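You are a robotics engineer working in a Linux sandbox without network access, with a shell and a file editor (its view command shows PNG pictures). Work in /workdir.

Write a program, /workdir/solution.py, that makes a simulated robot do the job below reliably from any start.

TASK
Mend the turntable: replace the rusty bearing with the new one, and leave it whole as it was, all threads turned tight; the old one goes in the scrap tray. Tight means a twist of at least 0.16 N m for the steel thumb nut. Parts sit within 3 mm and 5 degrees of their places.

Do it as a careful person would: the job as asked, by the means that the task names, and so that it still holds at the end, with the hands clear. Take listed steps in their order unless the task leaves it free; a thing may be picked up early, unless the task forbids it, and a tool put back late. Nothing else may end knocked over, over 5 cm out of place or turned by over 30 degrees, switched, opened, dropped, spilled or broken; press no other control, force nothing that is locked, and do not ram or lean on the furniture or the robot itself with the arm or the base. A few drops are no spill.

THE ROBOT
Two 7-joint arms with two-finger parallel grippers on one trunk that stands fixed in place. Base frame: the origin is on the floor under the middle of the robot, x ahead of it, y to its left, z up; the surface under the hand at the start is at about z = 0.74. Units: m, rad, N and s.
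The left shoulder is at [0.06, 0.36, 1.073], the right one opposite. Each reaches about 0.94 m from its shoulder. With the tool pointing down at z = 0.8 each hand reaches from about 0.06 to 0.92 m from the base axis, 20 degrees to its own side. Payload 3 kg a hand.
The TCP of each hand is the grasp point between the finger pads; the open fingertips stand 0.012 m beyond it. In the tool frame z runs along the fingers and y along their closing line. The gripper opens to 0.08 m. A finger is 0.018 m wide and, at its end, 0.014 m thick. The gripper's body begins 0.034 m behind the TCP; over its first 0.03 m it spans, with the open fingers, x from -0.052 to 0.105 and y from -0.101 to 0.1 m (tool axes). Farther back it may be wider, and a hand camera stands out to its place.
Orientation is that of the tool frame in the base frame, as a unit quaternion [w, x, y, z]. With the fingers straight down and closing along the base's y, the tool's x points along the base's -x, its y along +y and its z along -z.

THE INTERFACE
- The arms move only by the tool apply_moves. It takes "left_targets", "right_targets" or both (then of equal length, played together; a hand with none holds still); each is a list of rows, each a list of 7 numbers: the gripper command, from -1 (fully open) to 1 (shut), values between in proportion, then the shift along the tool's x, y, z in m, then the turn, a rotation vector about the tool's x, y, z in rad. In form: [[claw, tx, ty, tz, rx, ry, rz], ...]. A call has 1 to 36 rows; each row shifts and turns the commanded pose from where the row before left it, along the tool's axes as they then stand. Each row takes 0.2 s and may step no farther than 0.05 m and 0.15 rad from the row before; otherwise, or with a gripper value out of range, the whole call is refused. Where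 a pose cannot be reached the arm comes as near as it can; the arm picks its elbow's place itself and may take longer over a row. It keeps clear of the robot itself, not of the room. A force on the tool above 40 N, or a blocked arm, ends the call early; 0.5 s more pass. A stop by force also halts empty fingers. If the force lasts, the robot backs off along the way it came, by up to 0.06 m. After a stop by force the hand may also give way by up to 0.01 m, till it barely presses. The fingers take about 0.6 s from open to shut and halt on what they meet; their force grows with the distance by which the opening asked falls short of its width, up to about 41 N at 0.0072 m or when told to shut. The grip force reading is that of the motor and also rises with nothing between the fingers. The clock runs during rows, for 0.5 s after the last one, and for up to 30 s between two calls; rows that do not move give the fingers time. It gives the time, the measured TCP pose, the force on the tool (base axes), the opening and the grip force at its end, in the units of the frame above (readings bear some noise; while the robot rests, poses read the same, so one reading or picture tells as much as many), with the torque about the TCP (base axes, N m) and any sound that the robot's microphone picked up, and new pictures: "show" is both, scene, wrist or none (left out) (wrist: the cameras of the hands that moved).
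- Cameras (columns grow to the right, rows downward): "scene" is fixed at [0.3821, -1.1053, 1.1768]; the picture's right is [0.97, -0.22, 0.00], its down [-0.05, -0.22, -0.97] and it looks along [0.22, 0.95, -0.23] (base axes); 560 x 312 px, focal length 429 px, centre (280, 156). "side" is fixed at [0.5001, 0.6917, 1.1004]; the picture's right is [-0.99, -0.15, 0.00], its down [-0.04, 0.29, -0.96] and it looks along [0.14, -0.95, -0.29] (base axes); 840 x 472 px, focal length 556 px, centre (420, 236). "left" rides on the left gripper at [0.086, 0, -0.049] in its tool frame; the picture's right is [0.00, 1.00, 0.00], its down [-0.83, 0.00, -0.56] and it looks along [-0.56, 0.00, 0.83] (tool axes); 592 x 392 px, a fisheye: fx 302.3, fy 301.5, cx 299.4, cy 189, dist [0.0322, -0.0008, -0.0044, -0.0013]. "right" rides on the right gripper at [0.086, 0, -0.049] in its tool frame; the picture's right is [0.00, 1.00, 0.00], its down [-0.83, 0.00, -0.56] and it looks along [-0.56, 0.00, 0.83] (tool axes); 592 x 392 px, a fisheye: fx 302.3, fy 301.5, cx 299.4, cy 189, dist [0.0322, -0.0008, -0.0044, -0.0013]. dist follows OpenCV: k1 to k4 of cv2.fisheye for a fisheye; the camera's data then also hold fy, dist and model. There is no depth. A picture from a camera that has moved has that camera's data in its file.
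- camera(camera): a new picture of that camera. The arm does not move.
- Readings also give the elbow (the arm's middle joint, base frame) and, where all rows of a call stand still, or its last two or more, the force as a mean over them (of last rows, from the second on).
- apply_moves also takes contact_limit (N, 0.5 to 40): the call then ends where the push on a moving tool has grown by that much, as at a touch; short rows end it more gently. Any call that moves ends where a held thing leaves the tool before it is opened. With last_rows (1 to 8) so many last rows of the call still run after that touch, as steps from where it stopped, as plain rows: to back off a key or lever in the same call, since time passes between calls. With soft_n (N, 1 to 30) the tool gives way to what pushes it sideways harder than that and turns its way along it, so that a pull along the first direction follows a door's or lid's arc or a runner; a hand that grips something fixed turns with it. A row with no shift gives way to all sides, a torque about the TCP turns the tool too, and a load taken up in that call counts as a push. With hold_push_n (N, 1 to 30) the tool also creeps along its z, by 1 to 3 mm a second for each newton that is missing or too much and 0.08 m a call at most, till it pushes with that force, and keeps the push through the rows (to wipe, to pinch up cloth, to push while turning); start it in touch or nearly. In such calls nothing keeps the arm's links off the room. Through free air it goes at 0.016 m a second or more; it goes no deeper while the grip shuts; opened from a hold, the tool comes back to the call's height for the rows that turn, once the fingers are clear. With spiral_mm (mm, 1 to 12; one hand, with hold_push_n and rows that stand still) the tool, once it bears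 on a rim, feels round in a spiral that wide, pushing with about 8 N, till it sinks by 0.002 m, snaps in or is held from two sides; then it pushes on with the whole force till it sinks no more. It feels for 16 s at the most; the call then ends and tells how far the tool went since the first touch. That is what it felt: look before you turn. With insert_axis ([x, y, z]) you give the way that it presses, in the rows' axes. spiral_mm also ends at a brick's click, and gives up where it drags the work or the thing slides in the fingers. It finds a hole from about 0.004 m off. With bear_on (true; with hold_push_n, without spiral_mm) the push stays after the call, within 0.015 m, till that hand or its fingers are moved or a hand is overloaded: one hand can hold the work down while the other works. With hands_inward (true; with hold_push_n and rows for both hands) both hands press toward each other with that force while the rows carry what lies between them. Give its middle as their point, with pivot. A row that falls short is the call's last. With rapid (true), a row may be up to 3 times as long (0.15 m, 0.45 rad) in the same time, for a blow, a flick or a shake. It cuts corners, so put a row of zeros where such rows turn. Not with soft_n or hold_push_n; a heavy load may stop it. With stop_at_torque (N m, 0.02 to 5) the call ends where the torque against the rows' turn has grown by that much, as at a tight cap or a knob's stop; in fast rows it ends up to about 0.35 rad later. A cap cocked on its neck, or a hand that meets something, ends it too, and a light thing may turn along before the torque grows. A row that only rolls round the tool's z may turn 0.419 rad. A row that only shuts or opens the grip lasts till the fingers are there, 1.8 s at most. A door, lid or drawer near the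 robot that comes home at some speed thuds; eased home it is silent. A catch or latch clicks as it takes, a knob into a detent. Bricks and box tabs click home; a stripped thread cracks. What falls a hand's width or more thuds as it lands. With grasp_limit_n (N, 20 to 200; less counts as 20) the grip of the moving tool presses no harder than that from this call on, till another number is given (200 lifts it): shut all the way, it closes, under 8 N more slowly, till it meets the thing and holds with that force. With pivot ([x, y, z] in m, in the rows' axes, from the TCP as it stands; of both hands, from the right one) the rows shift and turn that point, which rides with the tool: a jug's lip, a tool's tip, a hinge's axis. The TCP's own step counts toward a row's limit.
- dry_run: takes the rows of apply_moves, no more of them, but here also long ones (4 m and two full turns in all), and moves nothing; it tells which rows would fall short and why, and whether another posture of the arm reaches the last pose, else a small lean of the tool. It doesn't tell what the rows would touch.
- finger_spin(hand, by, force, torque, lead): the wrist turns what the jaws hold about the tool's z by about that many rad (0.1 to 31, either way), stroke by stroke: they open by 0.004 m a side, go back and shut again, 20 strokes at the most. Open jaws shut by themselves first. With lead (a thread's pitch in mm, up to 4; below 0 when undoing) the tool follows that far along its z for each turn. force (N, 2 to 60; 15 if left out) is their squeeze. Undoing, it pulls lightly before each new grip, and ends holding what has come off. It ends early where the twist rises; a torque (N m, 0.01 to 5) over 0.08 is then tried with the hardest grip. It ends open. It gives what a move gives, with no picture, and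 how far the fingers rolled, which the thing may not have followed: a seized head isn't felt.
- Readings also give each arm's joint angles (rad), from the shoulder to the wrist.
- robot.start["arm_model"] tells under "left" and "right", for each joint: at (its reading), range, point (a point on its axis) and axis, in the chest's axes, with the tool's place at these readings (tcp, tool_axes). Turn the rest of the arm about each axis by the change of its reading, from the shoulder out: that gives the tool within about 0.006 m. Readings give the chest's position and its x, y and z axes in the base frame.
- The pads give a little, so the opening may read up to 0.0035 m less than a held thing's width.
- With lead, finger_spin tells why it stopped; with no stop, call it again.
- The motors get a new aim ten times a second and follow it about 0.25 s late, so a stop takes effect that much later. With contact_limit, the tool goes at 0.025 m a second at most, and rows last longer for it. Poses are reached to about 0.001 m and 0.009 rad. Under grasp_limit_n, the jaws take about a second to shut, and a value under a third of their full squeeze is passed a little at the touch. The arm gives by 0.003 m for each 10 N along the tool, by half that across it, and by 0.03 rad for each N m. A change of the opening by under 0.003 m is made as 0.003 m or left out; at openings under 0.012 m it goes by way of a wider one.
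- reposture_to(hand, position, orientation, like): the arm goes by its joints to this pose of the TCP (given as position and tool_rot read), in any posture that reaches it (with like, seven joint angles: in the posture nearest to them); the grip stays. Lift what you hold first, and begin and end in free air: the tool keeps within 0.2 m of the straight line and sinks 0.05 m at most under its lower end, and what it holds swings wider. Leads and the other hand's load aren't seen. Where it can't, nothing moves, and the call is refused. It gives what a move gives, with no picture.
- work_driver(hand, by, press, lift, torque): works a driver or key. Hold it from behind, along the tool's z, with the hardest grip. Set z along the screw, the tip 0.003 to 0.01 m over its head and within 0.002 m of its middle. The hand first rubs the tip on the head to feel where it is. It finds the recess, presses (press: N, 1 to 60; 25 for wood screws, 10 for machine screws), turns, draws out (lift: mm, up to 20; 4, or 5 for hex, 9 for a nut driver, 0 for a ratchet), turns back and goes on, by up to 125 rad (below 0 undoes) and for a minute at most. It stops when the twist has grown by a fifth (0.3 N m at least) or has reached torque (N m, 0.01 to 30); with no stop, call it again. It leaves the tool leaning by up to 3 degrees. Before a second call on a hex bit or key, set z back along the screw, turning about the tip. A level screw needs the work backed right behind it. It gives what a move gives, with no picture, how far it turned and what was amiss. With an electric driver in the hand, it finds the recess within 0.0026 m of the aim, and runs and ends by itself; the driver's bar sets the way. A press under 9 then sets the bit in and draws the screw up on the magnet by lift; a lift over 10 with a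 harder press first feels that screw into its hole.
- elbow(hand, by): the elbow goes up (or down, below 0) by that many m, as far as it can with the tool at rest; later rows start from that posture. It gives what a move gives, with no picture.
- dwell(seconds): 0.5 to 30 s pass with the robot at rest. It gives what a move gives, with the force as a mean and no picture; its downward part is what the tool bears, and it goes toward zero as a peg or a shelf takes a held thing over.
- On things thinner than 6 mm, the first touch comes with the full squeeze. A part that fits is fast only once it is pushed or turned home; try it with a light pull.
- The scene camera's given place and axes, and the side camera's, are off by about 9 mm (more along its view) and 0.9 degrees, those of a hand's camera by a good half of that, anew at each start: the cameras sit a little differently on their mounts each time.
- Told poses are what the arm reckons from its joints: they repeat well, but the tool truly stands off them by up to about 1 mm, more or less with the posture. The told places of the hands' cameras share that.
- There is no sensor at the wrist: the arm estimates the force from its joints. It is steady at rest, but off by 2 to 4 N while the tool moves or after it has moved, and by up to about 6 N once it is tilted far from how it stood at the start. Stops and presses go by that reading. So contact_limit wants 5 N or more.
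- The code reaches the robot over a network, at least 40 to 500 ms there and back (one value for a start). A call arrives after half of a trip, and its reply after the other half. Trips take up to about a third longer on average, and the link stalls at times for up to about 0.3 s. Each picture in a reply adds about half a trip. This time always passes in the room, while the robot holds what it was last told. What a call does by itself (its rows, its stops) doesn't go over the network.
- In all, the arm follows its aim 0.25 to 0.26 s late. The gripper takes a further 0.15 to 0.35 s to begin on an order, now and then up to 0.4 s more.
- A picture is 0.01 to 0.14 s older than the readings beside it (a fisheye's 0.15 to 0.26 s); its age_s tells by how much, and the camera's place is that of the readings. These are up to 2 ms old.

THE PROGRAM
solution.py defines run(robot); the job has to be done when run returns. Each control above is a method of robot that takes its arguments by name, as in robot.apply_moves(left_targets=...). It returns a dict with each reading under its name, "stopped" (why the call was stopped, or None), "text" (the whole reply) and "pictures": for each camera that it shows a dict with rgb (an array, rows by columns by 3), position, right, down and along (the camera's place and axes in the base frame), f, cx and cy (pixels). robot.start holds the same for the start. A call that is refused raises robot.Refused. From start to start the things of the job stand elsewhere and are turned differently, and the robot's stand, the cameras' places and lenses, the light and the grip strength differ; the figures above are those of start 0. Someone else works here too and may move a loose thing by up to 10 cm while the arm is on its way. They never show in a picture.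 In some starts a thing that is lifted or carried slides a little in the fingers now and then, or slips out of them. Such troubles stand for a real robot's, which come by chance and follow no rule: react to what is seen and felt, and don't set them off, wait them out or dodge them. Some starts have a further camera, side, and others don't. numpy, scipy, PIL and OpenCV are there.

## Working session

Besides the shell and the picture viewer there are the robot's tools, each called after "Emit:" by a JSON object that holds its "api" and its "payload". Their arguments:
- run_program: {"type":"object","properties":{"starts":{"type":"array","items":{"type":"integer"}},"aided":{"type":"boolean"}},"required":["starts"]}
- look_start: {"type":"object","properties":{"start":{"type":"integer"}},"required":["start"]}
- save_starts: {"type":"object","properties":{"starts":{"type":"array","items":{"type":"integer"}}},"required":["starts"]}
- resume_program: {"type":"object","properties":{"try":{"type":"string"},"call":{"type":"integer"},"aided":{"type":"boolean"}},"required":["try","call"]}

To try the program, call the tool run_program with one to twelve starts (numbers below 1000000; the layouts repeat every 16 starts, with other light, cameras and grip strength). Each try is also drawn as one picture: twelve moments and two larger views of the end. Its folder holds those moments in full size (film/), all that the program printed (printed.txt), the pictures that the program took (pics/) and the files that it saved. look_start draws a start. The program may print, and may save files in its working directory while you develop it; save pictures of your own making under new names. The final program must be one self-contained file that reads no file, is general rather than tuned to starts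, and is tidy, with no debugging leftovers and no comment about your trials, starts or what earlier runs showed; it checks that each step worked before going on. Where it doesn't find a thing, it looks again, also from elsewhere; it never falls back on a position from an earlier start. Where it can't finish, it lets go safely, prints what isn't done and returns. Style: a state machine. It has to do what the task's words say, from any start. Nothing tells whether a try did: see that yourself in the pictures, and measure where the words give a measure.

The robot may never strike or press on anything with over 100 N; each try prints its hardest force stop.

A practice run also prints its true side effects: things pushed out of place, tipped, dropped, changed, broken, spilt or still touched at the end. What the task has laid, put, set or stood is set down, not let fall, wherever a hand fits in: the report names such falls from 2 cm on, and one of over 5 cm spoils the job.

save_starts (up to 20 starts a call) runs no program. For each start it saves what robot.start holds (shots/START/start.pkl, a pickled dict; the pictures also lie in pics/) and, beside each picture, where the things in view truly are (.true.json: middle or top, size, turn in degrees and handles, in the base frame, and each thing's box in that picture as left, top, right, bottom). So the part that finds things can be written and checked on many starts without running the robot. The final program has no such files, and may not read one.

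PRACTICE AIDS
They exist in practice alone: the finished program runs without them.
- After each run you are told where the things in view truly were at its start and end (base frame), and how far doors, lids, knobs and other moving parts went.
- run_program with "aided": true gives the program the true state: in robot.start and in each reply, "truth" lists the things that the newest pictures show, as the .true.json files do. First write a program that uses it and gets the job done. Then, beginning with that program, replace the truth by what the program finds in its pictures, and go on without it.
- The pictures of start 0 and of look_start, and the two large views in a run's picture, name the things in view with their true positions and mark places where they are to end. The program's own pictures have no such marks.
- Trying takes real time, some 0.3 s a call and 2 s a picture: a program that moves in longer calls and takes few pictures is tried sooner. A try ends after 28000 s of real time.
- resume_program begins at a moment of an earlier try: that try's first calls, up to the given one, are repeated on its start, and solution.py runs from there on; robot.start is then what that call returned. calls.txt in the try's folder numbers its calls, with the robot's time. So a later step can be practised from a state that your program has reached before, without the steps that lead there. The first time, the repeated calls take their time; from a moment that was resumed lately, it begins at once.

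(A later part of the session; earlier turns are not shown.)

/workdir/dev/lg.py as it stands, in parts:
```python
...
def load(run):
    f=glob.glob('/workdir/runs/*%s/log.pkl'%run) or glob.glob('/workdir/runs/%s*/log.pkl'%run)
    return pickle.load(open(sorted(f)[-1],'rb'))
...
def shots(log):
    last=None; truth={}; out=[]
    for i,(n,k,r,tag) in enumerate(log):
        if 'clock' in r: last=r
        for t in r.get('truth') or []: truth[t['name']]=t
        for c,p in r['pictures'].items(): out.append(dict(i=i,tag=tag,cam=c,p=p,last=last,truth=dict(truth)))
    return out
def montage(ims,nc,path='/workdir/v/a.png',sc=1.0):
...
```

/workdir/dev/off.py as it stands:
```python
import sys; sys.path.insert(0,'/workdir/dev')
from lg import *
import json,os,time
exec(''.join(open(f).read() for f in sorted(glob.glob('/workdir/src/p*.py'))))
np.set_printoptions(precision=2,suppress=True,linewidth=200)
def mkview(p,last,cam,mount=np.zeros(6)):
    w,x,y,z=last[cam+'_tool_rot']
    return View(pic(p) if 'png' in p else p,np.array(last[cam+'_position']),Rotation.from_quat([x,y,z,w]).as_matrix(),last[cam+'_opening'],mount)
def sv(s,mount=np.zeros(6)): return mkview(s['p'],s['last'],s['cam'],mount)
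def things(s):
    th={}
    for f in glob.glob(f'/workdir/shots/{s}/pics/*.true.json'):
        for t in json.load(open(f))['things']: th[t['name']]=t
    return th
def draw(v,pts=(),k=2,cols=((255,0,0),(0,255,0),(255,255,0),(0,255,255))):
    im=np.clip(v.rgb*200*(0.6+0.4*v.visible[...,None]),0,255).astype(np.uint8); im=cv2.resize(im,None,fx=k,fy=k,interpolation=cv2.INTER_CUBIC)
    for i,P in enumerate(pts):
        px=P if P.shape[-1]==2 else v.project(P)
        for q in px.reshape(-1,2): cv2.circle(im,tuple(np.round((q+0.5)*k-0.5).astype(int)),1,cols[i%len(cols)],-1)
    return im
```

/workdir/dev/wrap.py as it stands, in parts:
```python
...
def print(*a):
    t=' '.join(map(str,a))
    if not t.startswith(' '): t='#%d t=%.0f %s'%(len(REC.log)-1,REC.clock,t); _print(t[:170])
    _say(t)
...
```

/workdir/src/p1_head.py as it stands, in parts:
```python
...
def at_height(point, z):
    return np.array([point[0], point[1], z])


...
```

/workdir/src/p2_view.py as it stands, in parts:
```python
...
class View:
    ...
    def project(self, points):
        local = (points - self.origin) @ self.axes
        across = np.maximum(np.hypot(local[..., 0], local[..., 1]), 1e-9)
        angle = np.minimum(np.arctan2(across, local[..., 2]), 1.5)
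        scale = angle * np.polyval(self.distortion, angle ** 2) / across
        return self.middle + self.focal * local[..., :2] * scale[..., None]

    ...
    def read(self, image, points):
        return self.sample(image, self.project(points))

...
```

Emit:
{"api": "run_program", "payload": {"starts": [9,14,0,11], "aided": true}}

```text
start 9: the program ran to its end; ended at 269 s after 154 calls; force stops 0; side effects: none; picture: runs/015_start9/film.png
truly, at the start (base frame, m): turntable base middle [0.543, -0.043, 0.802], turned -90.0 degrees; new bearing middle [0.521, 0.151, 0.75], turned -103.0 degrees; black index disc middle [0.543, -0.043, 0.791], turned -90.0 degrees; brass sleeve middle [0.543, -0.043, 0.807], turned -90.0 degrees; white platter middle [0.543, -0.043, 0.822], turned -90.0 degrees; blue collar middle [0.543, -0.043, 0.833], turned -90.0 degrees; steel thumb nut middle [0.543, -0.043, 0.847], turned -90.0 degrees; red dust cap middle [0.543, -0.043, 0.863], turned -90.0 degrees; rusty bearing middle [0.543, -0.043, 0.778], turned -90.0 degrees; turn scrap top [0.532, -0.167, 0.744], turned -91.0 degrees; spares tray middle [0.521, 0.151, 0.748], turned -103.0 degrees; trophy middle [0.615, -0.34, 0.766], turned -90.0 degrees; medal middle [0.685, -0.34, 0.749], turned -86.0 degrees; cube care case middle [0.48, 0.35, 0.752], turned -90.0 degrees; scrap tray middle [0.532, -0.167, 0.748], turned -91.0 degrees; gift box middle [0.665, -0.45, 0.76], turned -90.0 degrees
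truly, at the end (base frame, m): turntable base middle [0.543, -0.043, 0.802], turned -90.0 degrees; new bearing middle [0.521, 0.151, 0.75], turned -103.0 degrees; black index disc middle [0.543, -0.043, 0.791], turned -89.0 degrees; brass sleeve middle [0.402, -0.064, 0.749], turned -85.0 degrees; white platter middle [0.393, -0.163, 0.746], turned -64.0 degrees; blue collar middle [0.443, -0.112, 0.745], turned -61.0 degrees; steel thumb nut middle [0.453, 0.007, 0.747], turned -172.0 degrees; red dust cap middle [0.453, -0.053, 0.748], turned -85.0 degrees; rusty bearing middle [0.543, -0.043, 0.778], turned -89.0 degrees; turn scrap top [0.532, -0.167, 0.744], turned -91.0 degrees; red oil dropper middle [0.403, 0.5, 0.771], turned -90.0 degrees; yellow tension key middle [0.455, 0.5, 0.763], turned -90.0 degrees; blue dropper cap middle [0.352, 0.5, 0.751], turned -90.0 degrees; scrap tray middle [0.532, -0.167, 0.748], turned -91.0 degrees; spares tray middle [0.521, 0.151, 0.748], turned -103.0 degrees; green tin lid middle [0.513, 0.5, 0.745], turned -90.0 degrees
#139 t=248 Setback in 'take_off': the black index disc is not on top of the stack
#144 t=256 Setback in 'take_off': the black index disc is not on top of the stack
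#149 t=263 Setback in 'take_off': the black index disc is not on top of the stack
#149 t=263 Not done.

start 14: the program ran to its end; ended at 573 s after 279 calls; force stops 0; side effects: none; picture: runs/015_start14/film.png
truly, at the start (base frame, m): turntable base middle [0.788, -0.017, 0.802], turned -75.0 degrees; new bearing middle [0.769, 0.139, 0.75], turned -115.0 degrees; black index disc middle [0.788, -0.017, 0.791], turned -75.0 degrees; brass sleeve middle [0.788, -0.017, 0.807], turned -75.0 degrees; white platter middle [0.788, -0.017, 0.822], turned -75.0 degrees; blue collar middle [0.788, -0.017, 0.833], turned -75.0 degrees; steel thumb nut middle [0.788, -0.017, 0.847], turned -75.0 degrees; red dust cap middle [0.788, -0.017, 0.863], turned -75.0 degrees; rusty bearing middle [0.788, -0.017, 0.778], turned -75.0 degrees; turn scrap top [0.706, -0.187, 0.744], turned -103.0 degrees; folded teal t-shirt middle [0.655, -0.415, 0.771], turned -89.0 degrees; folded teal t-shirt middle [0.665, -0.411, 0.75], turned -91.0 degrees; scrap tray middle [0.706, -0.187, 0.748], turned -103.0 degrees; trophy middle [0.815, -0.34, 0.766], turned -90.0 degrees; cube care case middle [0.68, 0.35, 0.752], turned -90.0 degrees; red oil dropper middle [0.603, 0.5, 0.771], turned -90.0 degrees
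truly, at the end (base frame, m): turntable base middle [0.788, -0.017, 0.802], turned -75.0 degrees; new bearing middle [0.789, -0.017, 0.778], turned 143.0 degrees; black index disc middle [0.788, -0.017, 0.791], turned -76.0 degrees; brass sleeve middle [0.788, -0.017, 0.807], turned -75.0 degrees; white platter middle [0.788, -0.017, 0.822], turned -75.0 degrees; blue collar middle [0.788, -0.018, 0.833], turned -74.0 degrees; steel thumb nut middle [0.687, 0.013, 0.747], turned 177.0 degrees; red dust cap middle [0.708, -0.037, 0.748], turned -46.0 degrees; rusty bearing middle [0.707, -0.189, 0.75], turned -71.0 degrees; turn scrap top [0.706, -0.187, 0.744], turned -103.0 degrees; spares tray middle [0.769, 0.139, 0.748], turned -115.0 degrees; scrap tray middle [0.706, -0.187, 0.748], turned -103.0 degrees; blue dropper cap middle [0.552, 0.5, 0.751], turned -90.0 degrees; red oil dropper middle [0.603, 0.5, 0.771], turned -90.0 degrees; yellow tension key middle [0.655, 0.5, 0.763], turned -90.0 degrees
#156 t=329 Setback in 'take_off': the fingers did not close on the rusty bearing
#194 t=405 Setback in 'fit': the new bearing does not sit on the stack
#257 t=512 Setback in 'fit': the right hand did not get where it was sent (out of reach)
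#274 t=565 Setback in 'fit': the blue collar does not go down to its seat
#274 t=565 Not done.
#279 t=573 Setback in 'give_up': the right hand did not get where it was sent (out of reach)

start 0: the program ran to its end; ended at 464 s after 258 calls; force stops 0; side effects: none; picture: runs/015_start0/film.png
truly, at the start (base frame, m): turntable base middle [0.719, -0.003, 0.802], turned -146.0 degrees; new bearing middle [0.629, 0.206, 0.75], turned -61.0 degrees; black index disc middle [0.719, -0.003, 0.791], turned -146.0 degrees; brass sleeve middle [0.719, -0.003, 0.807], turned -146.0 degrees; white platter middle [0.719, -0.003, 0.822], turned -146.0 degrees; blue collar middle [0.719, -0.003, 0.833], turned -146.0 degrees; steel thumb nut middle [0.719, -0.003, 0.847], turned -146.0 degrees; red dust cap middle [0.719, -0.003, 0.863], turned -146.0 degrees; rusty bearing middle [0.719, -0.003, 0.778], turned -146.0 degrees; turn scrap top [0.705, -0.151, 0.744], turned -73.0 degrees; folded teal t-shirt middle [0.555, -0.364, 0.771], turned -89.0 degrees; folded teal t-shirt middle [0.565, -0.36, 0.75], turned -91.0 degrees; trophy middle [0.715, -0.29, 0.766], turned -90.0 degrees; gift box middle [0.765, -0.4, 0.76], turned -90.0 degrees; medal middle [0.785, -0.29, 0.749], turned -86.0 degrees; scrap tray middle [0.705, -0.151, 0.748], turned -73.0 degrees
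truly, at the end (base frame, m): turntable base middle [0.719, -0.003, 0.802], turned -145.0 degrees; new bearing middle [0.72, -0.003, 0.778], turned -75.0 degrees; black index disc middle [0.72, -0.003, 0.791], turned -144.0 degrees; brass sleeve middle [0.72, -0.003, 0.807], turned -127.0 degrees; white platter middle [0.56, -0.034, 0.746], turned -152.0 degrees; blue collar middle [0.629, -0.054, 0.745], turned -151.0 degrees; steel thumb nut middle [0.61, 0.026, 0.747], turned 87.0 degrees; red dust cap middle [0.651, 0.065, 0.748], turned -172.0 degrees; rusty bearing middle [0.707, -0.151, 0.75], turned -152.0 degrees; turn scrap top [0.706, -0.152, 0.744], turned -73.0 degrees; scrap tray middle [0.706, -0.152, 0.748], turned -73.0 degrees; trophy middle [0.715, -0.29, 0.766], turned -90.0 degrees; folded teal t-shirt middle [0.555, -0.364, 0.771], turned -89.0 degrees; spares tray middle [0.629, 0.206, 0.748], turned -61.0 degrees; medal middle [0.785, -0.29, 0.749], turned -86.0 degrees; folded teal t-shirt middle [0.565, -0.36, 0.75], turned -91.0 degrees
#216 t=369 Setback in 'fit': the brass sleeve does not go down to its seat
#218 t=373 Setback in 'regroup': the left hand did not get where it was sent (out of reach)
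#235 t=414 Setback in 'fit': the brass sleeve does not go down to its seat
#252 t=457 Setback in 'fit': the brass sleeve does not go down to its seat
#252 t=457 Not done.

start 11: the program ran to its end; ended at 266 s after 151 calls; force stops 0; side effects: none; picture: runs/015_start11/film.png
truly, at the start (base frame, m): turntable base middle [0.758, 0.083, 0.802], turned -59.0 degrees; new bearing middle [0.693, 0.236, 0.75], turned -68.0 degrees; black index disc middle [0.758, 0.083, 0.791], turned -59.0 degrees; brass sleeve middle [0.758, 0.083, 0.807], turned -59.0 degrees; white platter middle [0.758, 0.083, 0.822], turned -59.0 degrees; blue collar middle [0.758, 0.083, 0.833], turned -59.0 degrees; steel thumb nut middle [0.758, 0.083, 0.847], turned -59.0 degrees; red dust cap middle [0.758, 0.083, 0.863], turned -59.0 degrees; rusty bearing middle [0.758, 0.083, 0.778], turned -59.0 degrees; turn scrap top [0.686, -0.107, 0.744], turned -63.0 degrees; folded teal t-shirt middle [0.605, -0.314, 0.771], turned -89.0 degrees; folded teal t-shirt middle [0.615, -0.31, 0.75], turned -91.0 degrees; cube care case middle [0.63, 0.45, 0.752], turned -90.0 degrees; spares tray middle [0.693, 0.236, 0.748], turned -68.0 degrees; trophy middle [0.765, -0.24, 0.766], turned -90.0 degrees; scrap tray middle [0.686, -0.107, 0.748], turned -63.0 degrees
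truly, at the end (base frame, m): turntable base middle [0.758, 0.083, 0.802], turned -59.0 degrees; new bearing middle [0.693, 0.236, 0.75], turned -68.0 degrees; black index disc middle [0.758, 0.083, 0.791], turned -59.0 degrees; brass sleeve middle [0.599, 0.153, 0.749], turned -88.0 degrees; white platter middle [0.619, 0.004, 0.746], turned -27.0 degrees; blue collar middle [0.629, 0.074, 0.745], turned -80.0 degrees; steel thumb nut middle [0.648, 0.133, 0.747], turned -175.0 degrees; red dust cap middle [0.678, 0.053, 0.748], turned -65.0 degrees; rusty bearing middle [0.758, 0.083, 0.778], turned -59.0 degrees; turn scrap top [0.686, -0.107, 0.744], turned -63.0 degrees; scrap tray middle [0.686, -0.107, 0.748], turned -63.0 degrees; spares tray middle [0.693, 0.236, 0.748], turned -68.0 degrees; trophy middle [0.765, -0.24, 0.766], turned -90.0 degrees
#136 t=246 Setback in 'take_off': the black index disc is not on top of the stack
#141 t=253 Setback in 'take_off': the black index disc is not on top of the stack
#146 t=260 Setback in 'take_off': the black index disc is not on top of the stack
#146 t=260 Not done.
```

```bash
cd /workdir; for r in 9 14 0; do echo == $r; cut -c1-200 runs/015_start$r/notes.txt; done
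```

```text
== 9
     sits red dust cap [-0.3 -0.1 -3.7] 0.96
       #29 t=55 take_off/feel_to/lift_to/move ['heard: pop']
     down red dust cap 0.4
     axis [-0.4  0.  -0.5] [ 0.9 -0.1]
     sits steel thumb nut [-0.1  0.1  2. ] 0.67
     down steel thumb nut 2.2
     sits blue collar [ 0.1 -0.1  0.2] 0.96
     down blue collar -0.6
     sits white platter [ 0.3 -0.1  1.4] 0.98
     down white platter -0.1
     sits brass sleeve [-0.1  0.   1.2] 0.86
     down brass sleeve -1.0
     sits black index disc [-0. -0. -1.] 0.34
#139 t=248 Setback in 'take_off': the black index disc is not on top of the stack
     sits black index disc [-0.2 -0.1 -0.9] 0.26
#144 t=256 Setback in 'take_off': the black index disc is not on top of the stack
     sits black index disc [-0.1  0.1 -0.8] 0.31
#149 t=263 Setback in 'take_off': the black index disc is not on top of the stack
#149 t=263 Not done.
== 14
     sits red dust cap [-0.5  0.5 -4. ] 0.92
       #29 t=65 take_off/feel_to/lift_to/move ['heard: pop']
     down red dust cap -0.3
     axis [-0.8  0.3  1.1] [-0.1 -0.2]
     sits steel thumb nut [-0.3  0.4  1.4] 0.8
     down steel thumb nut 2.2
     sits blue collar [-0.1  0.2  0.5] 0.92
     down blue collar -0.7
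     sits white platter [ 0.2 -0.   1.4] 0.96
     down white platter -0.4
     sits brass sleeve [-1.3  0.7 -0.9] 0.77
     down brass sleeve -1.9
     sits black index disc [ 0.   0.1 -0.3] 0.52
     down black index disc 0.5
     sits rusty bearing [ 0.9 -0.5  3.8] 0.97
#156 t=329 Setback in 'take_off': the fingers did not close on the rusty bearing
     sits rusty bearing [ 0.9 -0.4  3.6] 0.92
     room scrap 8.0 0.8
     down rusty bearing 1.1
     room new bearing 6.2 5.73
     held new bearing [ 1.6 -1.  -1.4] 0.73
     on 0.8
     sits new bearing [ -4.1   2.9 -22.6] 0.45
#194 t=405 Setback in 'fit': the new bearing does not sit on the stack
     room black index disc 12.0 0.55
     held black index disc [ 0.  -0.4 -0.6] 0.52
     on -3.0
     sits black index disc [ 0.1 -0.3 -0.5] 0.47
     room brass sleeve 12.0 1.3
     held brass sleeve [-0.6 -0.2 -0.5] 0.77
     on -3.0
     sits brass sleeve [-1.1  0.8 -0.9] 0.77
     room white platter 12.0 1.05
     held white platter [-1.  -0.7 -0.2] 0.88
     on -3.0
     sits white platter [ 1.  -0.2  1.3] 0.98
     room blue collar 12.0 0.55
     held blue collar [ 0.1 -1.1  0.8] 0.76
#257 t=512 Setback in 'fit': the right hand did not get where it was sent (out of reach)
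     held blue collar [-0.1 -0.5  0.9] 0.86
     on 2.1
     on 2.1
     wiggled 2.2
     on 2.2
     wiggled 2.0
     on 2.0
     wiggled 2.4
     on 2.4
     wiggled 2.0
     on 2.0
     wiggled 2.2
#274 t=565 Setback in 'fit': the blue collar does not go down to its seat
#274 t=565 Not done.
#279 t=573 Setback in 'give_up': the right hand did not get where it was sent (out of reach)
== 0
     sits red dust cap [ 0.2 -0.3  2.3] 0.62
       #26 t=42 take_off/feel_to/lift_to/move ['heard: pop']
     down red dust cap 0.2
     axis [ 0.  -0.7  4. ] [0.7 0.9]
     sits steel thumb nut [ 1.  -0.4  3.5] 0.7
     down steel thumb nut 2.2
     sits blue collar [-0.3 -0.8  0.4] 0.83
     down blue collar -0.7
     sits white platter [ 0.2 -0.7  1.5] 0.88
     down white platter -0.2
     sits brass sleeve [-1.8 -1.4 -1.4] 0.69
     down brass sleeve -0.7
     sits black index disc [-0.  -0.5 -0. ] 0.52
     down black index disc 0.8
     sits rusty bearing [ 1.1 -0.1  4.2] 0.92
     room scrap 8.1 1.05
     down rusty bearing 1.5
     room new bearing 6.2 1.05
     held new bearing [-0.2  0.6 -1.9] 0.58
     on -3.0
     sits new bearing [ -2.9   0.6 -19.2] 0.59
     room black index disc 12.0 0.55
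     held black index disc [0.2 0.7 0.2] 0.5
     on -3.0
     sits black index disc [ 0.8  0.3 -0.5] 0.47
     room brass sleeve 12.0 1.05
     held brass sleeve [0.5 1.  1.3] 0.78
     on 2.8
     on 2.8
     wiggled 2.8
     on 2.7
     wiggled 2.3
     on 2.3
     wiggled 2.3
     on 2.3
     wiggled 2.4
     on 2.4
     wiggled 2.3
#216 t=369 Setback in 'fit': the brass sleeve does not go down to its seat
#218 t=373 Setback in 'regroup': the left hand did not get where it was sent (out of reach)
     held brass sleeve [0.9 0.9 0.2] 0.73
     on 2.3
     on 2.3
     wiggled 2.4
     on 2.4
     wiggled 2.6
     on 2.6
     wiggled 2.5
     on 2.5
     wiggled 2.3
     on 2.3
     wiggled 2.3
#235 t=414 Setback in 'fit': the brass sleeve does not go down to its seat
     held brass sleeve [0.8 1.  0.3] 0.68
     on 2.4
     on 2.4
     wiggled 2.4
     on 2.4
     wiggled 2.3
     on 2.3
     wiggled 2.5
     on 2.5
     wiggled 2.5
     on 2.5
     wiggled 2.4
#252 t=457 Setback in 'fit': the brass sleeve does not go down to its seat
#252 t=457 Not done.
```

```bash
cd /workdir; cat > dev/show.py <<'E'
import sys; sys.path.insert(0,'/workdir/dev')
from lg import *
from scipy.spatial.transform import Rotation
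np.set_printoptions(precision=1,suppress=True,linewidth=220)
log=load(sys.argv[1]); a,b=int(sys.argv[2]),int(sys.argv[3]); names=sys.argv[4:]
for i in range(a,min(b+1,len(log))):
    n,k,r,tag=log[i]
    h='left' if ('left_targets' in k or k.get('hand')=='left' or k.get('camera')=='left') else 'right'
    if n=='camera':
        tr=[(t['name'],t.get('centre'),t.get('tilt')) for t in r.get('truth') or [] if any(x in t['name'] for x in names)]
        print(i,tag[-40:],'PIC',tr); continue
    rows=k.get(h+'_targets',[])
    o={x:y for x,y in k.items() if 'targets' not in x}
    w,x,y,z=r[h+'_tool_rot']; R=Rotation.from_quat([x,y,z,w]).as_matrix()
    print(i,'%.0f'%r['clock'],tag[-40:],h[0],len(rows),o if o else '',np.array(r[h+'_position'])*1e3,'lean%.1f'%np.degrees(np.arccos(-R[2,2])),'F',np.array(r[h+'_contact_force']),'op%.1f g%.0f'%(r[h+'_opening']*1e3,r[h+'_grasp_force']),(r['stopped'] or '')[:90])
E
python3 dev/show.py 015_start0 196 219 sleeve; python3 dev/show.py 015_start14 150 165 rusty;  python3 dev/show.py 015_start14 246 264 collar
```

```text
196 fetch PIC [('brass sleeve', [0.6, 0.097, 0.749], 0)]
197 322 fetch/move l 6  [598.8  95.9 795.9] lean45.1 F [-1.4  3.2  1.3] op39.8 g0 
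198 fetch PIC [('brass sleeve', [0.6, 0.097, 0.749], 0)]
199 323 fetch/move l 1  [599.   95.5 781.7] lean45.1 F [1.2 4.3 2.4] op39.8 g0 
200 324 fetch/close_on/feel_to/lift_to/move l 5 {'contact_limit': 8} [598.2  95.5 760.9] lean45.1 F [-1.8  3.8  2. ] op39.8 g0 
201 326 fetch/close_on/grip l 1 {'grasp_limit_n': 200} [598.2  95.5 760.8] lean45.1 F [-1.8  3.8  2.1] op21.0 g41 
202 327 fetch/lift_to/move l 5  [598.4  96.3 895.7] lean45.0 F [-1.3  3.9  1.4] op21.0 g41 
203 329 fit/hover/travel/move l 8  [717.5  -4.1 895.6] lean45.4 F [-2.   4.9  1.7] op20.7 g41 
204 fit/hover PIC [('brass sleeve', [0.719, -0.004, 0.884], 0)]
205 330 fit/move l 1  [717.7  -2.6 891.7] lean45.3 F [0.1 3.  2.2] op20.7 g41 
206 335 fit/feel_to/lift_to/move l 16 {'contact_limit': 7} [718.3  -3.2 818.8] lean45.3 F [-0.3  2.6  3.8] op20.7 g41 stopped in row 16 (left hand): the force on the tool changed by as much as was asked; the 
207 336 fit/feel_to/lift_to/move l 2 {'contact_limit': 7} [718.2  -3.4 818.8] lean45.3 F [-0.3  2.   3.8] op20.7 g41 stopped in row 2 (left hand): the force on the tool changed by as much as was asked; the c
208 342 fit/wiggle_in l 4 {'hold_push_n': 8, 'spiral_mm': 4, 'insert_axis': [-0.7071067811865475, 0.0, 0.7071067811865475]} [716.8  -3.3 818.8] lean45.5 F [0.7 3.  3.2] op20.4 g41 stopped in row 4 (left hand): it sank and bears again, or is held from two sides; the comm
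209 343 fit/feel_to/lift_to/move l 2 {'contact_limit': 7} [716.8  -3.4 818.7] lean45.5 F [0.7 3.5 2.9] op20.4 g41 stopped in row 2 (left hand): the force on the tool changed by as much as was asked; the c
210 348 fit/wiggle_in l 4 {'hold_push_n': 8, 'spiral_mm': 4, 'insert_axis': [-0.7071067811865475, 0.0, 0.7071067811865475]} [718.3  -3.8 818.3] lean45.4 F [-1.8  3.4  2.4] op19.6 g41 stopped in row 4 (left hand): it sank and bears again, or is held from two sides; the comm
211 350 fit/feel_to/lift_to/move l 2 {'contact_limit': 7} [718.2  -3.8 818.3] lean45.4 F [-2.   3.3  2.5] op19.6 g41 stopped in row 2 (left hand): the force on the tool changed by as much as was asked; the c
212 356 fit/wiggle_in l 4 {'hold_push_n': 8, 'spiral_mm': 4, 'insert_axis': [-0.7071067811865475, 0.0, 0.7071067811865475]} [716.9  -3.5 818.3] lean45.7 F [1.2 4.5 1.7] op19.6 g41 stopped in row 4 (left hand): it sank and bears again, or is held from two sides; the comm
213 357 fit/feel_to/lift_to/move l 2 {'contact_limit': 7} [716.9  -3.6 818.3] lean45.7 F [0.4 4.4 2.3] op19.6 g41 stopped in row 2 (left hand): the force on the tool changed by as much as was asked; the c
214 362 fit/wiggle_in l 4 {'hold_push_n': 8, 'spiral_mm': 4, 'insert_axis': [-0.7071067811865475, 0.0, 0.7071067811865475]} [718.1  -3.9 818.4] lean45.6 F [-2.2  3.9  1.1] op19.6 g41 stopped in row 4 (left hand): it sank and bears again, or is held from two sides; the comm
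215 363 fit/feel_to/lift_to/move l 2 {'contact_limit': 7} [717.9  -4.  818.4] lean45.4 F [-1.5  3.4  0.9] op19.6 g41 stopped in row 2 (left hand): the force on the tool changed by as much as was asked; the c
216 369 fit/wiggle_in l 4 {'hold_push_n': 8, 'spiral_mm': 4, 'insert_axis': [-0.7071067811865475, 0.0, 0.7071067811865475]} [716.8  -3.4 818.3] lean46.0 F [1.5 4.6 2.1] op19.6 g41 stopped in row 4 (left hand): it sank and bears again, or is held from two sides; the comm
217 370 regroup/lift_to/move l 3  [715.6  -3.3 892.1] lean45.9 F [0.2 3.4 1. ] op19.6 g41 
218 373 group/find_base/look_down_on/travel/move l 9  [ 683.4  -23.1 1079.9] lean46.0 F [-1.2  3.6  1.5] op19.6 g41 
219 374 regroup/lift_to/move l 1  [ 683.5  -23.  1079.7] lean46.0 F [-1.1  3.6  1.5] op19.6 g41 
150 316 take_off/hover/travel/lift_to/move r 3  [ 618.5 -117.7  891.2] lean45.0 F [-2.8  0.   1.2] op50.2 g0 
151 318 take_off/hover/travel/move r 9  [787.9 -16.8 895.5] lean44.9 F [-1.9 -1.1  1.9] op50.2 g0 
152 take_off/hover PIC [('rusty bearing', [0.788, -0.017, 0.778], 0)]
153 320 take_off/move r 1  [788.  -17.2 891.2] lean45.0 F [-2.5 -1.2  2.5] op50.2 g0 
154 325 take_off/close_on/feel_to/lift_to/move r 21 {'contact_limit': 8} [788.5 -17.3 790.2] lean45.0 F [-1.5 -1.8  3.2] op50.2 g0 
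155 327 take_off/close_on/grip r 1 {'grasp_limit_n': 200} [788.6 -16.9 790.3] lean44.9 F [-1.6 -1.2  3.1] op40.6 g36 
156 329 take_off/close_on/grip r 1  [788.  -17.8 790.2] lean45.0 F [-2.2 -1.   2.6] op50.5 g0 
157 330 regroup/lift_to/move r 4  [787.9 -17.5 891.6] lean44.9 F [-0.9 -0.9  1.3] op50.5 g0 
158 333 group/find_base/look_down_on/travel/move r 9  [ 759.9    3.  1079.6] lean44.9 F [-0.6 -1.5  1.9] op50.5 g0 
159 regroup/find_base/look_down_on PIC [('rusty bearing', [0.788, -0.017, 0.778], 0)]
160 337 take_off/hover/travel/move r 9  [788.6 -18.7 895.6] lean45.0 F [-1.7 -1.1  2.6] op50.5 g0 
161 take_off/hover PIC [('rusty bearing', [0.788, -0.017, 0.778], 0)]
162 339 take_off/move r 1  [789.2 -17.4 891.7] lean45.0 F [-2.5 -2.   2.6] op50.5 g0 
163 344 take_off/close_on/feel_to/lift_to/move r 21 {'contact_limit': 8} [788.3 -17.3 790.9] lean45.0 F [-1.4 -1.1  3.3] op50.5 g0 
164 346 take_off/close_on/grip r 1 {'grasp_limit_n': 200} [788.3 -17.3 791.1] lean44.9 F [-1.4 -1.1  3.1] op30.4 g36 
165 351 take_off/feel_to/lift_to/move r 21 {'contact_limit': 15} [788.8 -17.5 891.8] lean44.9 F [-1.4 -0.3  0.4] op30.4 g36 
246 495 fetch/travel/move r 7  [669.2 -69.2 894.1] lean45.0 F [-2.2  0.   2.4] op45.9 g0 
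247 fetch PIC [('blue collar', [0.668, -0.068, 0.745], 0)]
248 498 fetch/move r 6  [669.5 -69.2 794.8] lean45.0 F [-1.7  0.7  2.5] op45.9 g0 
249 fetch PIC [('blue collar', [0.668, -0.068, 0.745], 0)]
250 499 fetch/move r 1  [668.8 -68.5 780.5] lean45.0 F [-1.9 -0.7  2.9] op45.9 g0 
251 501 fetch/close_on/feel_to/lift_to/move r 5 {'contact_limit': 8} [668.5 -68.4 760.2] lean45.0 F [-2.  -0.6  3.4] op45.9 g0 
252 503 fetch/close_on/grip r 1 {'grasp_limit_n': 200} [668.5 -68.5 760.3] lean45.0 F [-1.9 -0.7  3.4] op26.4 g36 
253 505 fetch/lift_to/move r 5  [668.7 -68.4 894.8] lean44.9 F [-3.2  0.1  0.9] op26.4 g36 
254 508 fit/hover/travel/move r 7  [788.4 -17.9 893.8] lean45.0 F [-2.2 -2.1  2.1] op26.4 g36 
255 fit/hover PIC [('blue collar', [0.789, -0.018, 0.879], 1)]
256 510 fit/move r 1  [789.1 -17.4 891.2] lean45.0 F [-0.5 -1.3  3. ] op26.4 g36 
257 512 fit/feel_to/lift_to/move r 10 {'contact_limit': 7} [788.5 -17.1 848.2] lean45.1 F [-2.6 -2.   8.5] op26.4 g36 
258 514 regroup/lift_to/move r 2  [787.8 -17.9 888.5] lean45.0 F [-1.6 -1.9  0.7] op26.4 g36 
259 516 group/find_base/look_down_on/travel/move r 9  [ 760.4    3.6 1076.4] lean45.1 F [-1.4 -1.6  0.5] op26.4 g36 
260 regroup/find_base/look_down_on PIC [('blue collar', [0.76, 0.003, 1.062], 1)]
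261 521 fit/hover/travel/move r 9  [788.6 -18.7 888.5] lean45.0 F [-1.2 -1.5  1.4] op26.4 g36 
262 fit/hover PIC [('blue collar', [0.788, -0.019, 0.874], 1)]
263 523 fit/move r 1  [788.6 -16.9 885.4] lean45.0 F [-1.3 -0.6  2.4] op26.4 g36 
264 526 fit/feel_to/lift_to/move r 10 {'contact_limit': 7} [788.8 -16.5 848.1] lean45.0 F [-1.6 -2.2  3.7] op26.4 g36 stopped in row 10 (right hand): the force on the tool changed by as much as was asked; the
```

```bash
cd /workdir; python3 - <<'E'
import sys; sys.path.insert(0,'/workdir/dev')
from lg import *
log=load('015_start0')
print(log[206][2]['text']); print(log[208][2]['stopped']); print(log[218][2]['text'])
print(log[206][2].keys())
E
python3 dev/show.py 015_start0 25 195 | grep -v PIC | cut -c1-190 | awk 'NR>60'
```

```text
clock: 334.7
left_position: [0.7183, -0.0032, 0.8188]
left_tool_rot: [-0.102, 0.889, 0.246, 0.371]
left_contact_force: [-0.3, 2.6, 3.8]
left_ft_torque: [-0.39, 0.1, -0.47]
left_opening: 0.0207
left_grasp_force: 40.8
left_joint angles: [0.588, 0.892, 0.026, 1.471, -1.176, 0.796, -1.121]
left_elbow: [0.3071, 0.1932, 1.207]
right_position: [0.3996, -0.5202, 1.1197]
right_tool_rot: [0.001, 0.26, 0.966, 0.003]
right_contact_force: [-0.3, -1.2, 0.0]
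right_ft_torque: [0.02, -0.02, 0.02]
right_opening: 0.0799
right_grasp_force: 0.0
right_joint angles: [-0.237, -0.581, -0.178, 2.498, -0.098, 1.218, 0.173]
right_elbow: [-0.0461, -0.3488, 1.382]
left joints allow a turn about the tool's z of: [2.443, -3.316]
chest position: [0.0002, -0.0001, 1.073]
chest axes: [[1.0, 0.0, 0.0], [0.0, 1.0, 0.0], [0.0, 0.0, 1.0]]
stopped in row 16 (left hand): the force on the tool changed by as much as was asked; the commanded pose now lies on the row's line, as far along as the tool got
stopped in row 4 (left hand): it sank and bears again, or is held from two sides; the commanded pose is now the measured one
clock: 372.8
left_position: [0.6834, -0.0231, 1.0799]
left_tool_rot: [-0.101, 0.888, 0.242, 0.377]
left_contact_force: [-1.2, 3.6, 1.5]
left_mean force: [-1.3, 3.62, 1.64]
left_ft_torque: [-0.27, 0.1, -0.45]
left_opening: 0.0196
left_grasp_force: 41.3
left_joint angles: [0.597, 0.454, 0.12, 1.562, -0.965, 1.052, -1.436]
left_elbow: [0.23, 0.2329, 1.3209]
right_position: [0.3995, -0.5202, 1.1197]
right_tool_rot: [0.001, 0.26, 0.966, 0.003]
right_contact_force: [0.1, -1.0, -0.5]
right_mean force: [0.02, -0.98, -0.57]
right_ft_torque: [0.05, 0.01, -0.05]
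right_opening: 0.0799
right_grasp_force: 0.0
right_joint angles: [-0.237, -0.581, -0.178, 2.498, -0.098, 1.218, 0.173]
right_elbow: [-0.0461, -0.3488, 1.382]
left joints allow a turn about the tool's z of: [2.269, -3.491]
chest position: [0.0002, -0.0001, 1.073]
chest axes: [[1.0, 0.0, 0.0], [0.0, 1.0, 0.0], [0.0, 0.0, 1.0]]
dict_keys(['stopped', 'text', 'clock', 'left_position', 'left_tool_rot', 'left_contact_force', 'left_ft_torque', 'left_opening', 'left_grasp_force', 'left_joint angles', 'left_elbow', 'right_position', 'right_tool_rot', 'right_contact_force', 'right_ft_torque', 'right_opening', 'right_grasp_force', 'right_joint angles', 'right_elbow', "left joints allow a turn about the tool's z of", 'chest position', 'chest axes', 'stopped in row 16 (left hand)', 'truth', 'pictures', 'job'])
90 158 park/set_down/lift_to/move l 7 {'contact_limit': 6} [608.6  27.  760.2] lean44.9 F [-1.4  2.9  2.5] op28.1 g42 stopped in row 7 (left hand): the force on the tool changed by as much a
91 159 park/set_down/lift_to/move l 3 {'contact_limit': 6} [608.5  26.9 760.3] lean44.9 F [-1.   2.7  2.5] op28.1 g41 stopped in row 3 (left hand): the force on the tool changed by as much a
92 160 park/set_down/grip l 1  [608.5  26.9 760.2] lean44.9 F [-0.7  2.7  2.3] op47.0 g0 
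93 162 park/set_down/lift_to/move l 4  [607.9  26.4 807.9] lean44.9 F [0.  3.7 1.8] op47.0 g0 
95 163 take_off/hover/travel/lift_to/move l 3  [608.   27.3 892.3] lean44.8 F [-0.7  2.1  2.3] op47.0 g0 
96 165 take_off/hover/travel/move l 7  [718.   -3.2 895.8] lean44.9 F [-0.5  3.9  2.4] op47.0 g0 
98 166 take_off/move l 1  [718.2  -4.6 891.8] lean44.9 F [-1.7  3.9  3.3] op47.0 g0 
99 169 take_off/close_on/feel_to/lift_to/move l 10 {'contact_limit': 8} [718.5  -4.3 845.7] lean44.9 F [-0.8  3.   3.4] op47.0 g0 
100 170 take_off/close_on/grip l 1 {'grasp_limit_n': 200} [718.5  -3.9 845.3] lean45.1 F [-2.1  5.   3.6] op26.7 g42 
101 173 take_off/feel_to/lift_to/move l 10 {'contact_limit': 15} [717.7  -4.7 892.2] lean44.9 F [1.2 4.2 0. ] op26.7 g42 
102 175 park/travel/move l 4  [628.  -54.5 892.1] lean44.9 F [-0.9  3.6  1.4] op26.7 g40 
103 176 park/set_down/lift_to/move l 4  [627.5 -53.8 772.5] lean45.0 F [0.3 4.8 2.3] op26.7 g41 
104 178 park/set_down/lift_to/move l 7 {'contact_limit': 6} [628.6 -54.4 757.3] lean44.9 F [0.1 4.6 3.2] op26.7 g42 stopped in row 7 (left hand): the force on the tool changed by as much as 
105 180 park/set_down/grip l 1  [628.2 -54.  757.2] lean44.9 F [0.  4.4 2.2] op45.6 g0 
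106 181 park/set_down/lift_to/move l 4  [627.7 -53.5 807.4] lean44.9 F [-1.6  3.2  2.8] op45.6 g0 
108 182 take_off/hover/travel/lift_to/move l 3  [628.1 -53.  891.6] lean45.0 F [-2.5  1.5  1.9] op75.7 g0 
109 184 take_off/hover/travel/move l 6  [718.   -4.6 895.5] lean45.1 F [-0.8  4.9  1.4] op75.7 g0 
111 185 take_off/move l 1  [718.1  -4.  891.3] lean45.1 F [-0.9  4.4  1.4] op75.7 g0 
112 188 take_off/close_on/feel_to/lift_to/move l 12 {'contact_limit': 8} [718.1  -4.1 833.7] lean45.1 F [-0.3  4.   2.4] op75.7 g0 
113 190 take_off/close_on/grip l 1 {'grasp_limit_n': 200} [718.2  -3.6 833.6] lean45.1 F [-0.7  4.7  2.3] op56.7 g41 
114 193 take_off/feel_to/lift_to/move l 12 {'contact_limit': 15} [717.7  -3.7 891.4] lean45.1 F [-0.6  4.4 -0.3] op56.7 g41 
115 195 park/travel/move l 6  [557.2 -33.5 891.7] lean45.1 F [1.2 4.1 2.4] op56.7 g41 
116 196 park/set_down/lift_to/move l 4  [558.2 -34.  772.2] lean45.1 F [-2.5  4.4  2.3] op56.4 g39 
117 198 park/set_down/lift_to/move l 7 {'contact_limit': 6} [558.4 -33.9 757.8] lean45.1 F [-1.   4.3  3.5] op56.4 g40 stopped in row 7 (left hand): the force on the tool changed by as much 
118 200 park/set_down/grip l 1  [558.  -33.5 757.7] lean45.1 F [-0.5  3.1  2.3] op76.4 g0 
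119 201 park/set_down/lift_to/move l 4  [558.2 -33.3 808. ] lean45.1 F [-2.1  3.8  1.8] op76.4 g0 
121 202 take_off/hover/travel/lift_to/move l 3  [558.  -33.1 891.8] lean44.9 F [-0.1  3.9  1.9] op40.5 g0 
122 204 take_off/hover/travel/move l 8  [718.3  -3.5 895.8] lean45.0 F [-1.4  3.4  2.3] op40.5 g0 
124 206 take_off/move l 1  [718.   -3.6 891.9] lean45.0 F [-2.2  4.6  3.3] op40.5 g0 
125 209 take_off/close_on/feel_to/lift_to/move l 16 {'contact_limit': 8} [718.1  -3.7 815. ] lean45.0 F [-2.4  2.2  4.1] op40.5 g0 
126 210 take_off/close_on/grip l 1 {'grasp_limit_n': 200} [718.1  -3.8 815.1] lean45.0 F [-2.2  2.1  4.1] op21.0 g41 
127 214 take_off/feel_to/lift_to/move l 16 {'contact_limit': 15} [717.7  -3.8 891.5] lean45.0 F [-0.4  3.4 -1.3] op21.0 g41 
128 216 park/travel/move l 6  [597.7  96.1 891.6] lean44.8 F [-0.1  3.4  0.9] op21.0 g41 
129 218 park/set_down/lift_to/move l 4  [598.1  96.5 772.2] lean45.1 F [-1.2  3.   2.1] op21.0 g41 
130 220 park/set_down/lift_to/move l 7 {'contact_limit': 6} [598.3  96.4 757.3] lean45.0 F [-1.4  3.5  2.7] op21.0 g41 stopped in row 7 (left hand): the force on the tool changed by as much 
131 221 park/set_down/grip l 1  [598.3  96.4 757.3] lean45.0 F [-1.6  3.6  2.7] op40.0 g0 
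132 222 park/set_down/lift_to/move l 4  [598.3  96.9 807.9] lean45.0 F [-2.   3.4  1.8] op40.0 g0 
134 224 take_off/hover/travel/lift_to/move l 3  [597.6  96.8 891.5] lean44.8 F [2.2 4.4 0.7] op65.9 g0 
135 226 take_off/hover/travel/move l 8  [717.9  -3.7 895.5] lean45.1 F [-1.3  4.9  1.1] op65.9 g0 
137 227 take_off/move l 1  [717.9  -3.8 891.8] lean45.1 F [-1.9  4.7  2.7] op65.9 g0 
138 231 take_off/close_on/feel_to/lift_to/move l 18 {'contact_limit': 8} [717.3  -3.9 802.8] lean45.1 F [-0.3  4.2  3.5] op65.9 g0 
139 233 take_off/close_on/grip l 1 {'grasp_limit_n': 200} [717.8  -3.8 802.7] lean45.1 F [0.  4.2 3. ] op46.8 g41 
140 237 take_off/feel_to/lift_to/move l 18 {'contact_limit': 15} [717.9  -3.6 892.1] lean45.0 F [-1.5  3.6 -0.8] op46.8 g42 
141 239 park/travel/move l 7  [548.4  56.4 891.4] lean44.9 F [-2.2  3.4  2.1] op46.8 g41 
142 241 park/set_down/lift_to/move l 4  [548.8  56.2 771.7] lean45.0 F [-2.7  3.8  2.2] op46.8 g42 
143 243 park/set_down/lift_to/move l 7 {'contact_limit': 6} [548.6  56.6 758.8] lean45.0 F [-1.4  3.   2.6] op46.8 g41 stopped in row 7 (left hand): the force on the tool changed by as much 
144 244 park/set_down/grip l 1  [548.6  56.7 758.7] lean45.0 F [-1.4  2.9  2.4] op65.8 g0 
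145 245 park/set_down/lift_to/move l 4  [548.3  56.8 807.5] lean45.0 F [-1.6  4.2  3.3] op65.8 g0 
147 247 take_off/hover/travel/lift_to/move l 3  [548.1  57.1 891.9] lean44.9 F [-2.2  2.4  1.5] op49.8 g0 
148 249 take_off/hover/travel/move l 9  [717.5  -3.7 895.9] lean44.9 F [0.5 3.9 3.6] op49.8 g0 
150 250 take_off/move l 1  [717.9  -3.7 891.6] lean44.9 F [-1.8  3.9  1. ] op49.8 g0 
151 255 take_off/close_on/feel_to/lift_to/move l 21 {'contact_limit': 8} [717.8  -3.5 791.4] lean45.1 F [-0.2  3.5  1.9] op49.8 g0 
152 256 take_off/close_on/grip l 1 {'grasp_limit_n': 200} [717.8  -3.3 791.2] lean45.1 F [0.  3.6 2.3] op30.7 g41 
153 261 take_off/feel_to/lift_to/move l 21 {'contact_limit': 15} [717.6  -3.6 892.1] lean45.1 F [-1.9  4.4  1.3] op30.7 g41 
154 263 scrap/travel/move l 8  [ 657.5 -169.7  891.9] lean44.8 F [-1.6  2.9  1.7] op30.7 g41 
156 265 scrap/travel/move l 2  [ 704.6 -151.   891.5] lean44.8 F [-1.1  4.7  2.2] op30.8 g41 
157 266 scrap/set_down/lift_to/move l 4  [ 704.5 -151.9  776.8] lean44.9 F [-1.6  3.5  0.8] op30.7 g40 
158 268 scrap/set_down/lift_to/move l 7 {'contact_limit': 6} [ 705.  -151.5  763.5] lean44.9 F [-1.9  2.5  1. ] op30.7 g41 stopped in row 7 (left hand): the force on the tool changed by as m
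159 269 scrap/set_down/grip l 1  [ 705.  -151.3  763.5] lean44.9 F [-1.8  2.6  1. ] op40.6 g0 
160 271 scrap/set_down/lift_to/move l 4  [ 703.8 -151.3  811.7] lean44.9 F [-0.5  3.4  1.3] op40.6 g0 
162 272 fetch/travel/lift_to/move l 3  [ 704.3 -150.5  891.9] lean44.8 F [-1.7  3.8  2.5] op43.5 g0 
163 276 fetch/travel/move l 15  [629.3 204.7 891.6] lean45.0 F [0.7 0.9 0.4] op43.5 g0 
165 278 fetch/move l 6  [628.  205.6 797. ] lean45.0 F [-0.3  4.5  1.6] op43.5 g0 
167 279 fetch/move l 1  [628.1 205.7 782.5] lean45.0 F [1.3 4.1 1.8] op43.5 g0 
168 281 fetch/close_on/feel_to/lift_to/move l 5 {'contact_limit': 8} [628.2 205.5 761.8] lean45.0 F [0.7 3.5 2.8] op43.5 g0 
169 282 fetch/close_on/grip l 1 {'grasp_limit_n': 200} [628.2 205.5 761.8] lean45.0 F [0.7 3.5 2.8] op30.2 g41 
170 284 fetch/lift_to/move l 5  [627.6 205.3 892.3] lean44.9 F [-1.   3.7  0.5] op30.2 g41 
171 286 fit/hover/travel/move l 10  [717.8  -3.4 891.8] lean45.3 F [-1.4  4.6  2.3] op30.2 g41 
173 288 fit/move l 1  [719.   -3.7 889.3] lean45.3 F [-1.2  3.5  1.2] op30.2 g41 
174 292 fit/feel_to/lift_to/move l 21 {'contact_limit': 7} [718.9  -3.2 790.1] lean45.3 F [-1.6  3.5  4.6] op30.2 g41 
175 294 fit/grip l 1  [718.5  -3.  787.9] lean45.3 F [0.  3.8 1.9] op50.3 g0 
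176 295 fit/hover/travel/lift_to/move l 4  [718.   -3.1 893. ] lean45.1 F [0.8 3.6 1. ] op50.3 g0 
177 296 fit/hover/travel/move l 3  [718.1  -3.2 897.5] lean45.3 F [0.7 3.  0. ] op50.3 g0 
179 298 fetch/travel/move l 8  [549.2  55.8 892.8] lean45.0 F [-0.3  1.7  2.8] op66.2 g0 
181 300 fetch/move l 6  [548.6  55.9 794.5] lean45.0 F [-2.   3.1  2.4] op66.2 g0 
183 302 fetch/move l 1  [548.5  55.8 779.7] lean45.2 F [-0.6  2.4  2.5] op66.2 g0 
184 303 fetch/close_on/feel_to/lift_to/move l 5 {'contact_limit': 8} [548.9  55.7 760. ] lean45.2 F [-0.6  3.   4.1] op66.2 g0 
185 305 fetch/close_on/grip l 1 {'grasp_limit_n': 200} [548.6  55.9 759.7] lean45.2 F [-1.   3.6  3.9] op46.8 g41 
186 306 fetch/lift_to/move l 5  [548.8  56.5 893.3] lean45.0 F [-2.4  3.1  1.9] op46.8 g41 
187 308 fit/hover/travel/move l 8  [717.8  -4.4 894.4] lean45.1 F [-1.4  4.8  1.7] op46.8 g41 
189 310 fit/move l 1  [718.1  -3.1 891.2] lean45.1 F [-0.8  3.6  2.8] op46.8 g41 
190 314 fit/feel_to/lift_to/move l 18 {'contact_limit': 7} [718.7  -3.3 803.9] lean45.2 F [-3.2  5.   5. ] op46.8 g41 
191 315 fit/grip l 1  [717.5  -2.9 801.8] lean45.2 F [-1.3  2.7  2.7] op65.7 g0 
192 316 fit/hover/travel/lift_to/move l 4  [717.6  -3.2 894.4] lean45.0 F [0.2 2.6 1.7] op65.7 g0 
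193 317 fit/hover/travel/move l 3  [717.9  -3.8 898.9] lean45.2 F [0.6 3.8 1.6] op65.7 g0 
195 320 fetch/travel/move l 8  [598.4  96.2 894.6] lean45.1 F [1.8 4.6 1.6] op39.8 g0 
```

```bash
cd /workdir; cat > /tmp/t2.py <<'E'
exec(open('/workdir/dev/off.py').read())
ims=[]
for r,idx in (('015_start9',[139]),('015_start11',[136]),('015_start14',[152,194]),('015_start0',[178,194])):
    log=load(r)
    for s in shots(log):
        if s['i'] in idx:
            j=log[s['i']][2]['job']; v=sv(s,j['mount'][s['cam']])
            c=v.project(at_height(j['base'],0.785)).astype(int)
            im=np.clip(v.rgb*230,0,255).astype(np.uint8)[c[1]-70:c[1]+70,c[0]-90:c[0]+90]
            ims.append(cv2.resize(im,None,fx=3,fy=3,interpolation=cv2.INTER_CUBIC))
montage(ims,3)
E
python3 /tmp/t2.py
```

```text
(no output)
```

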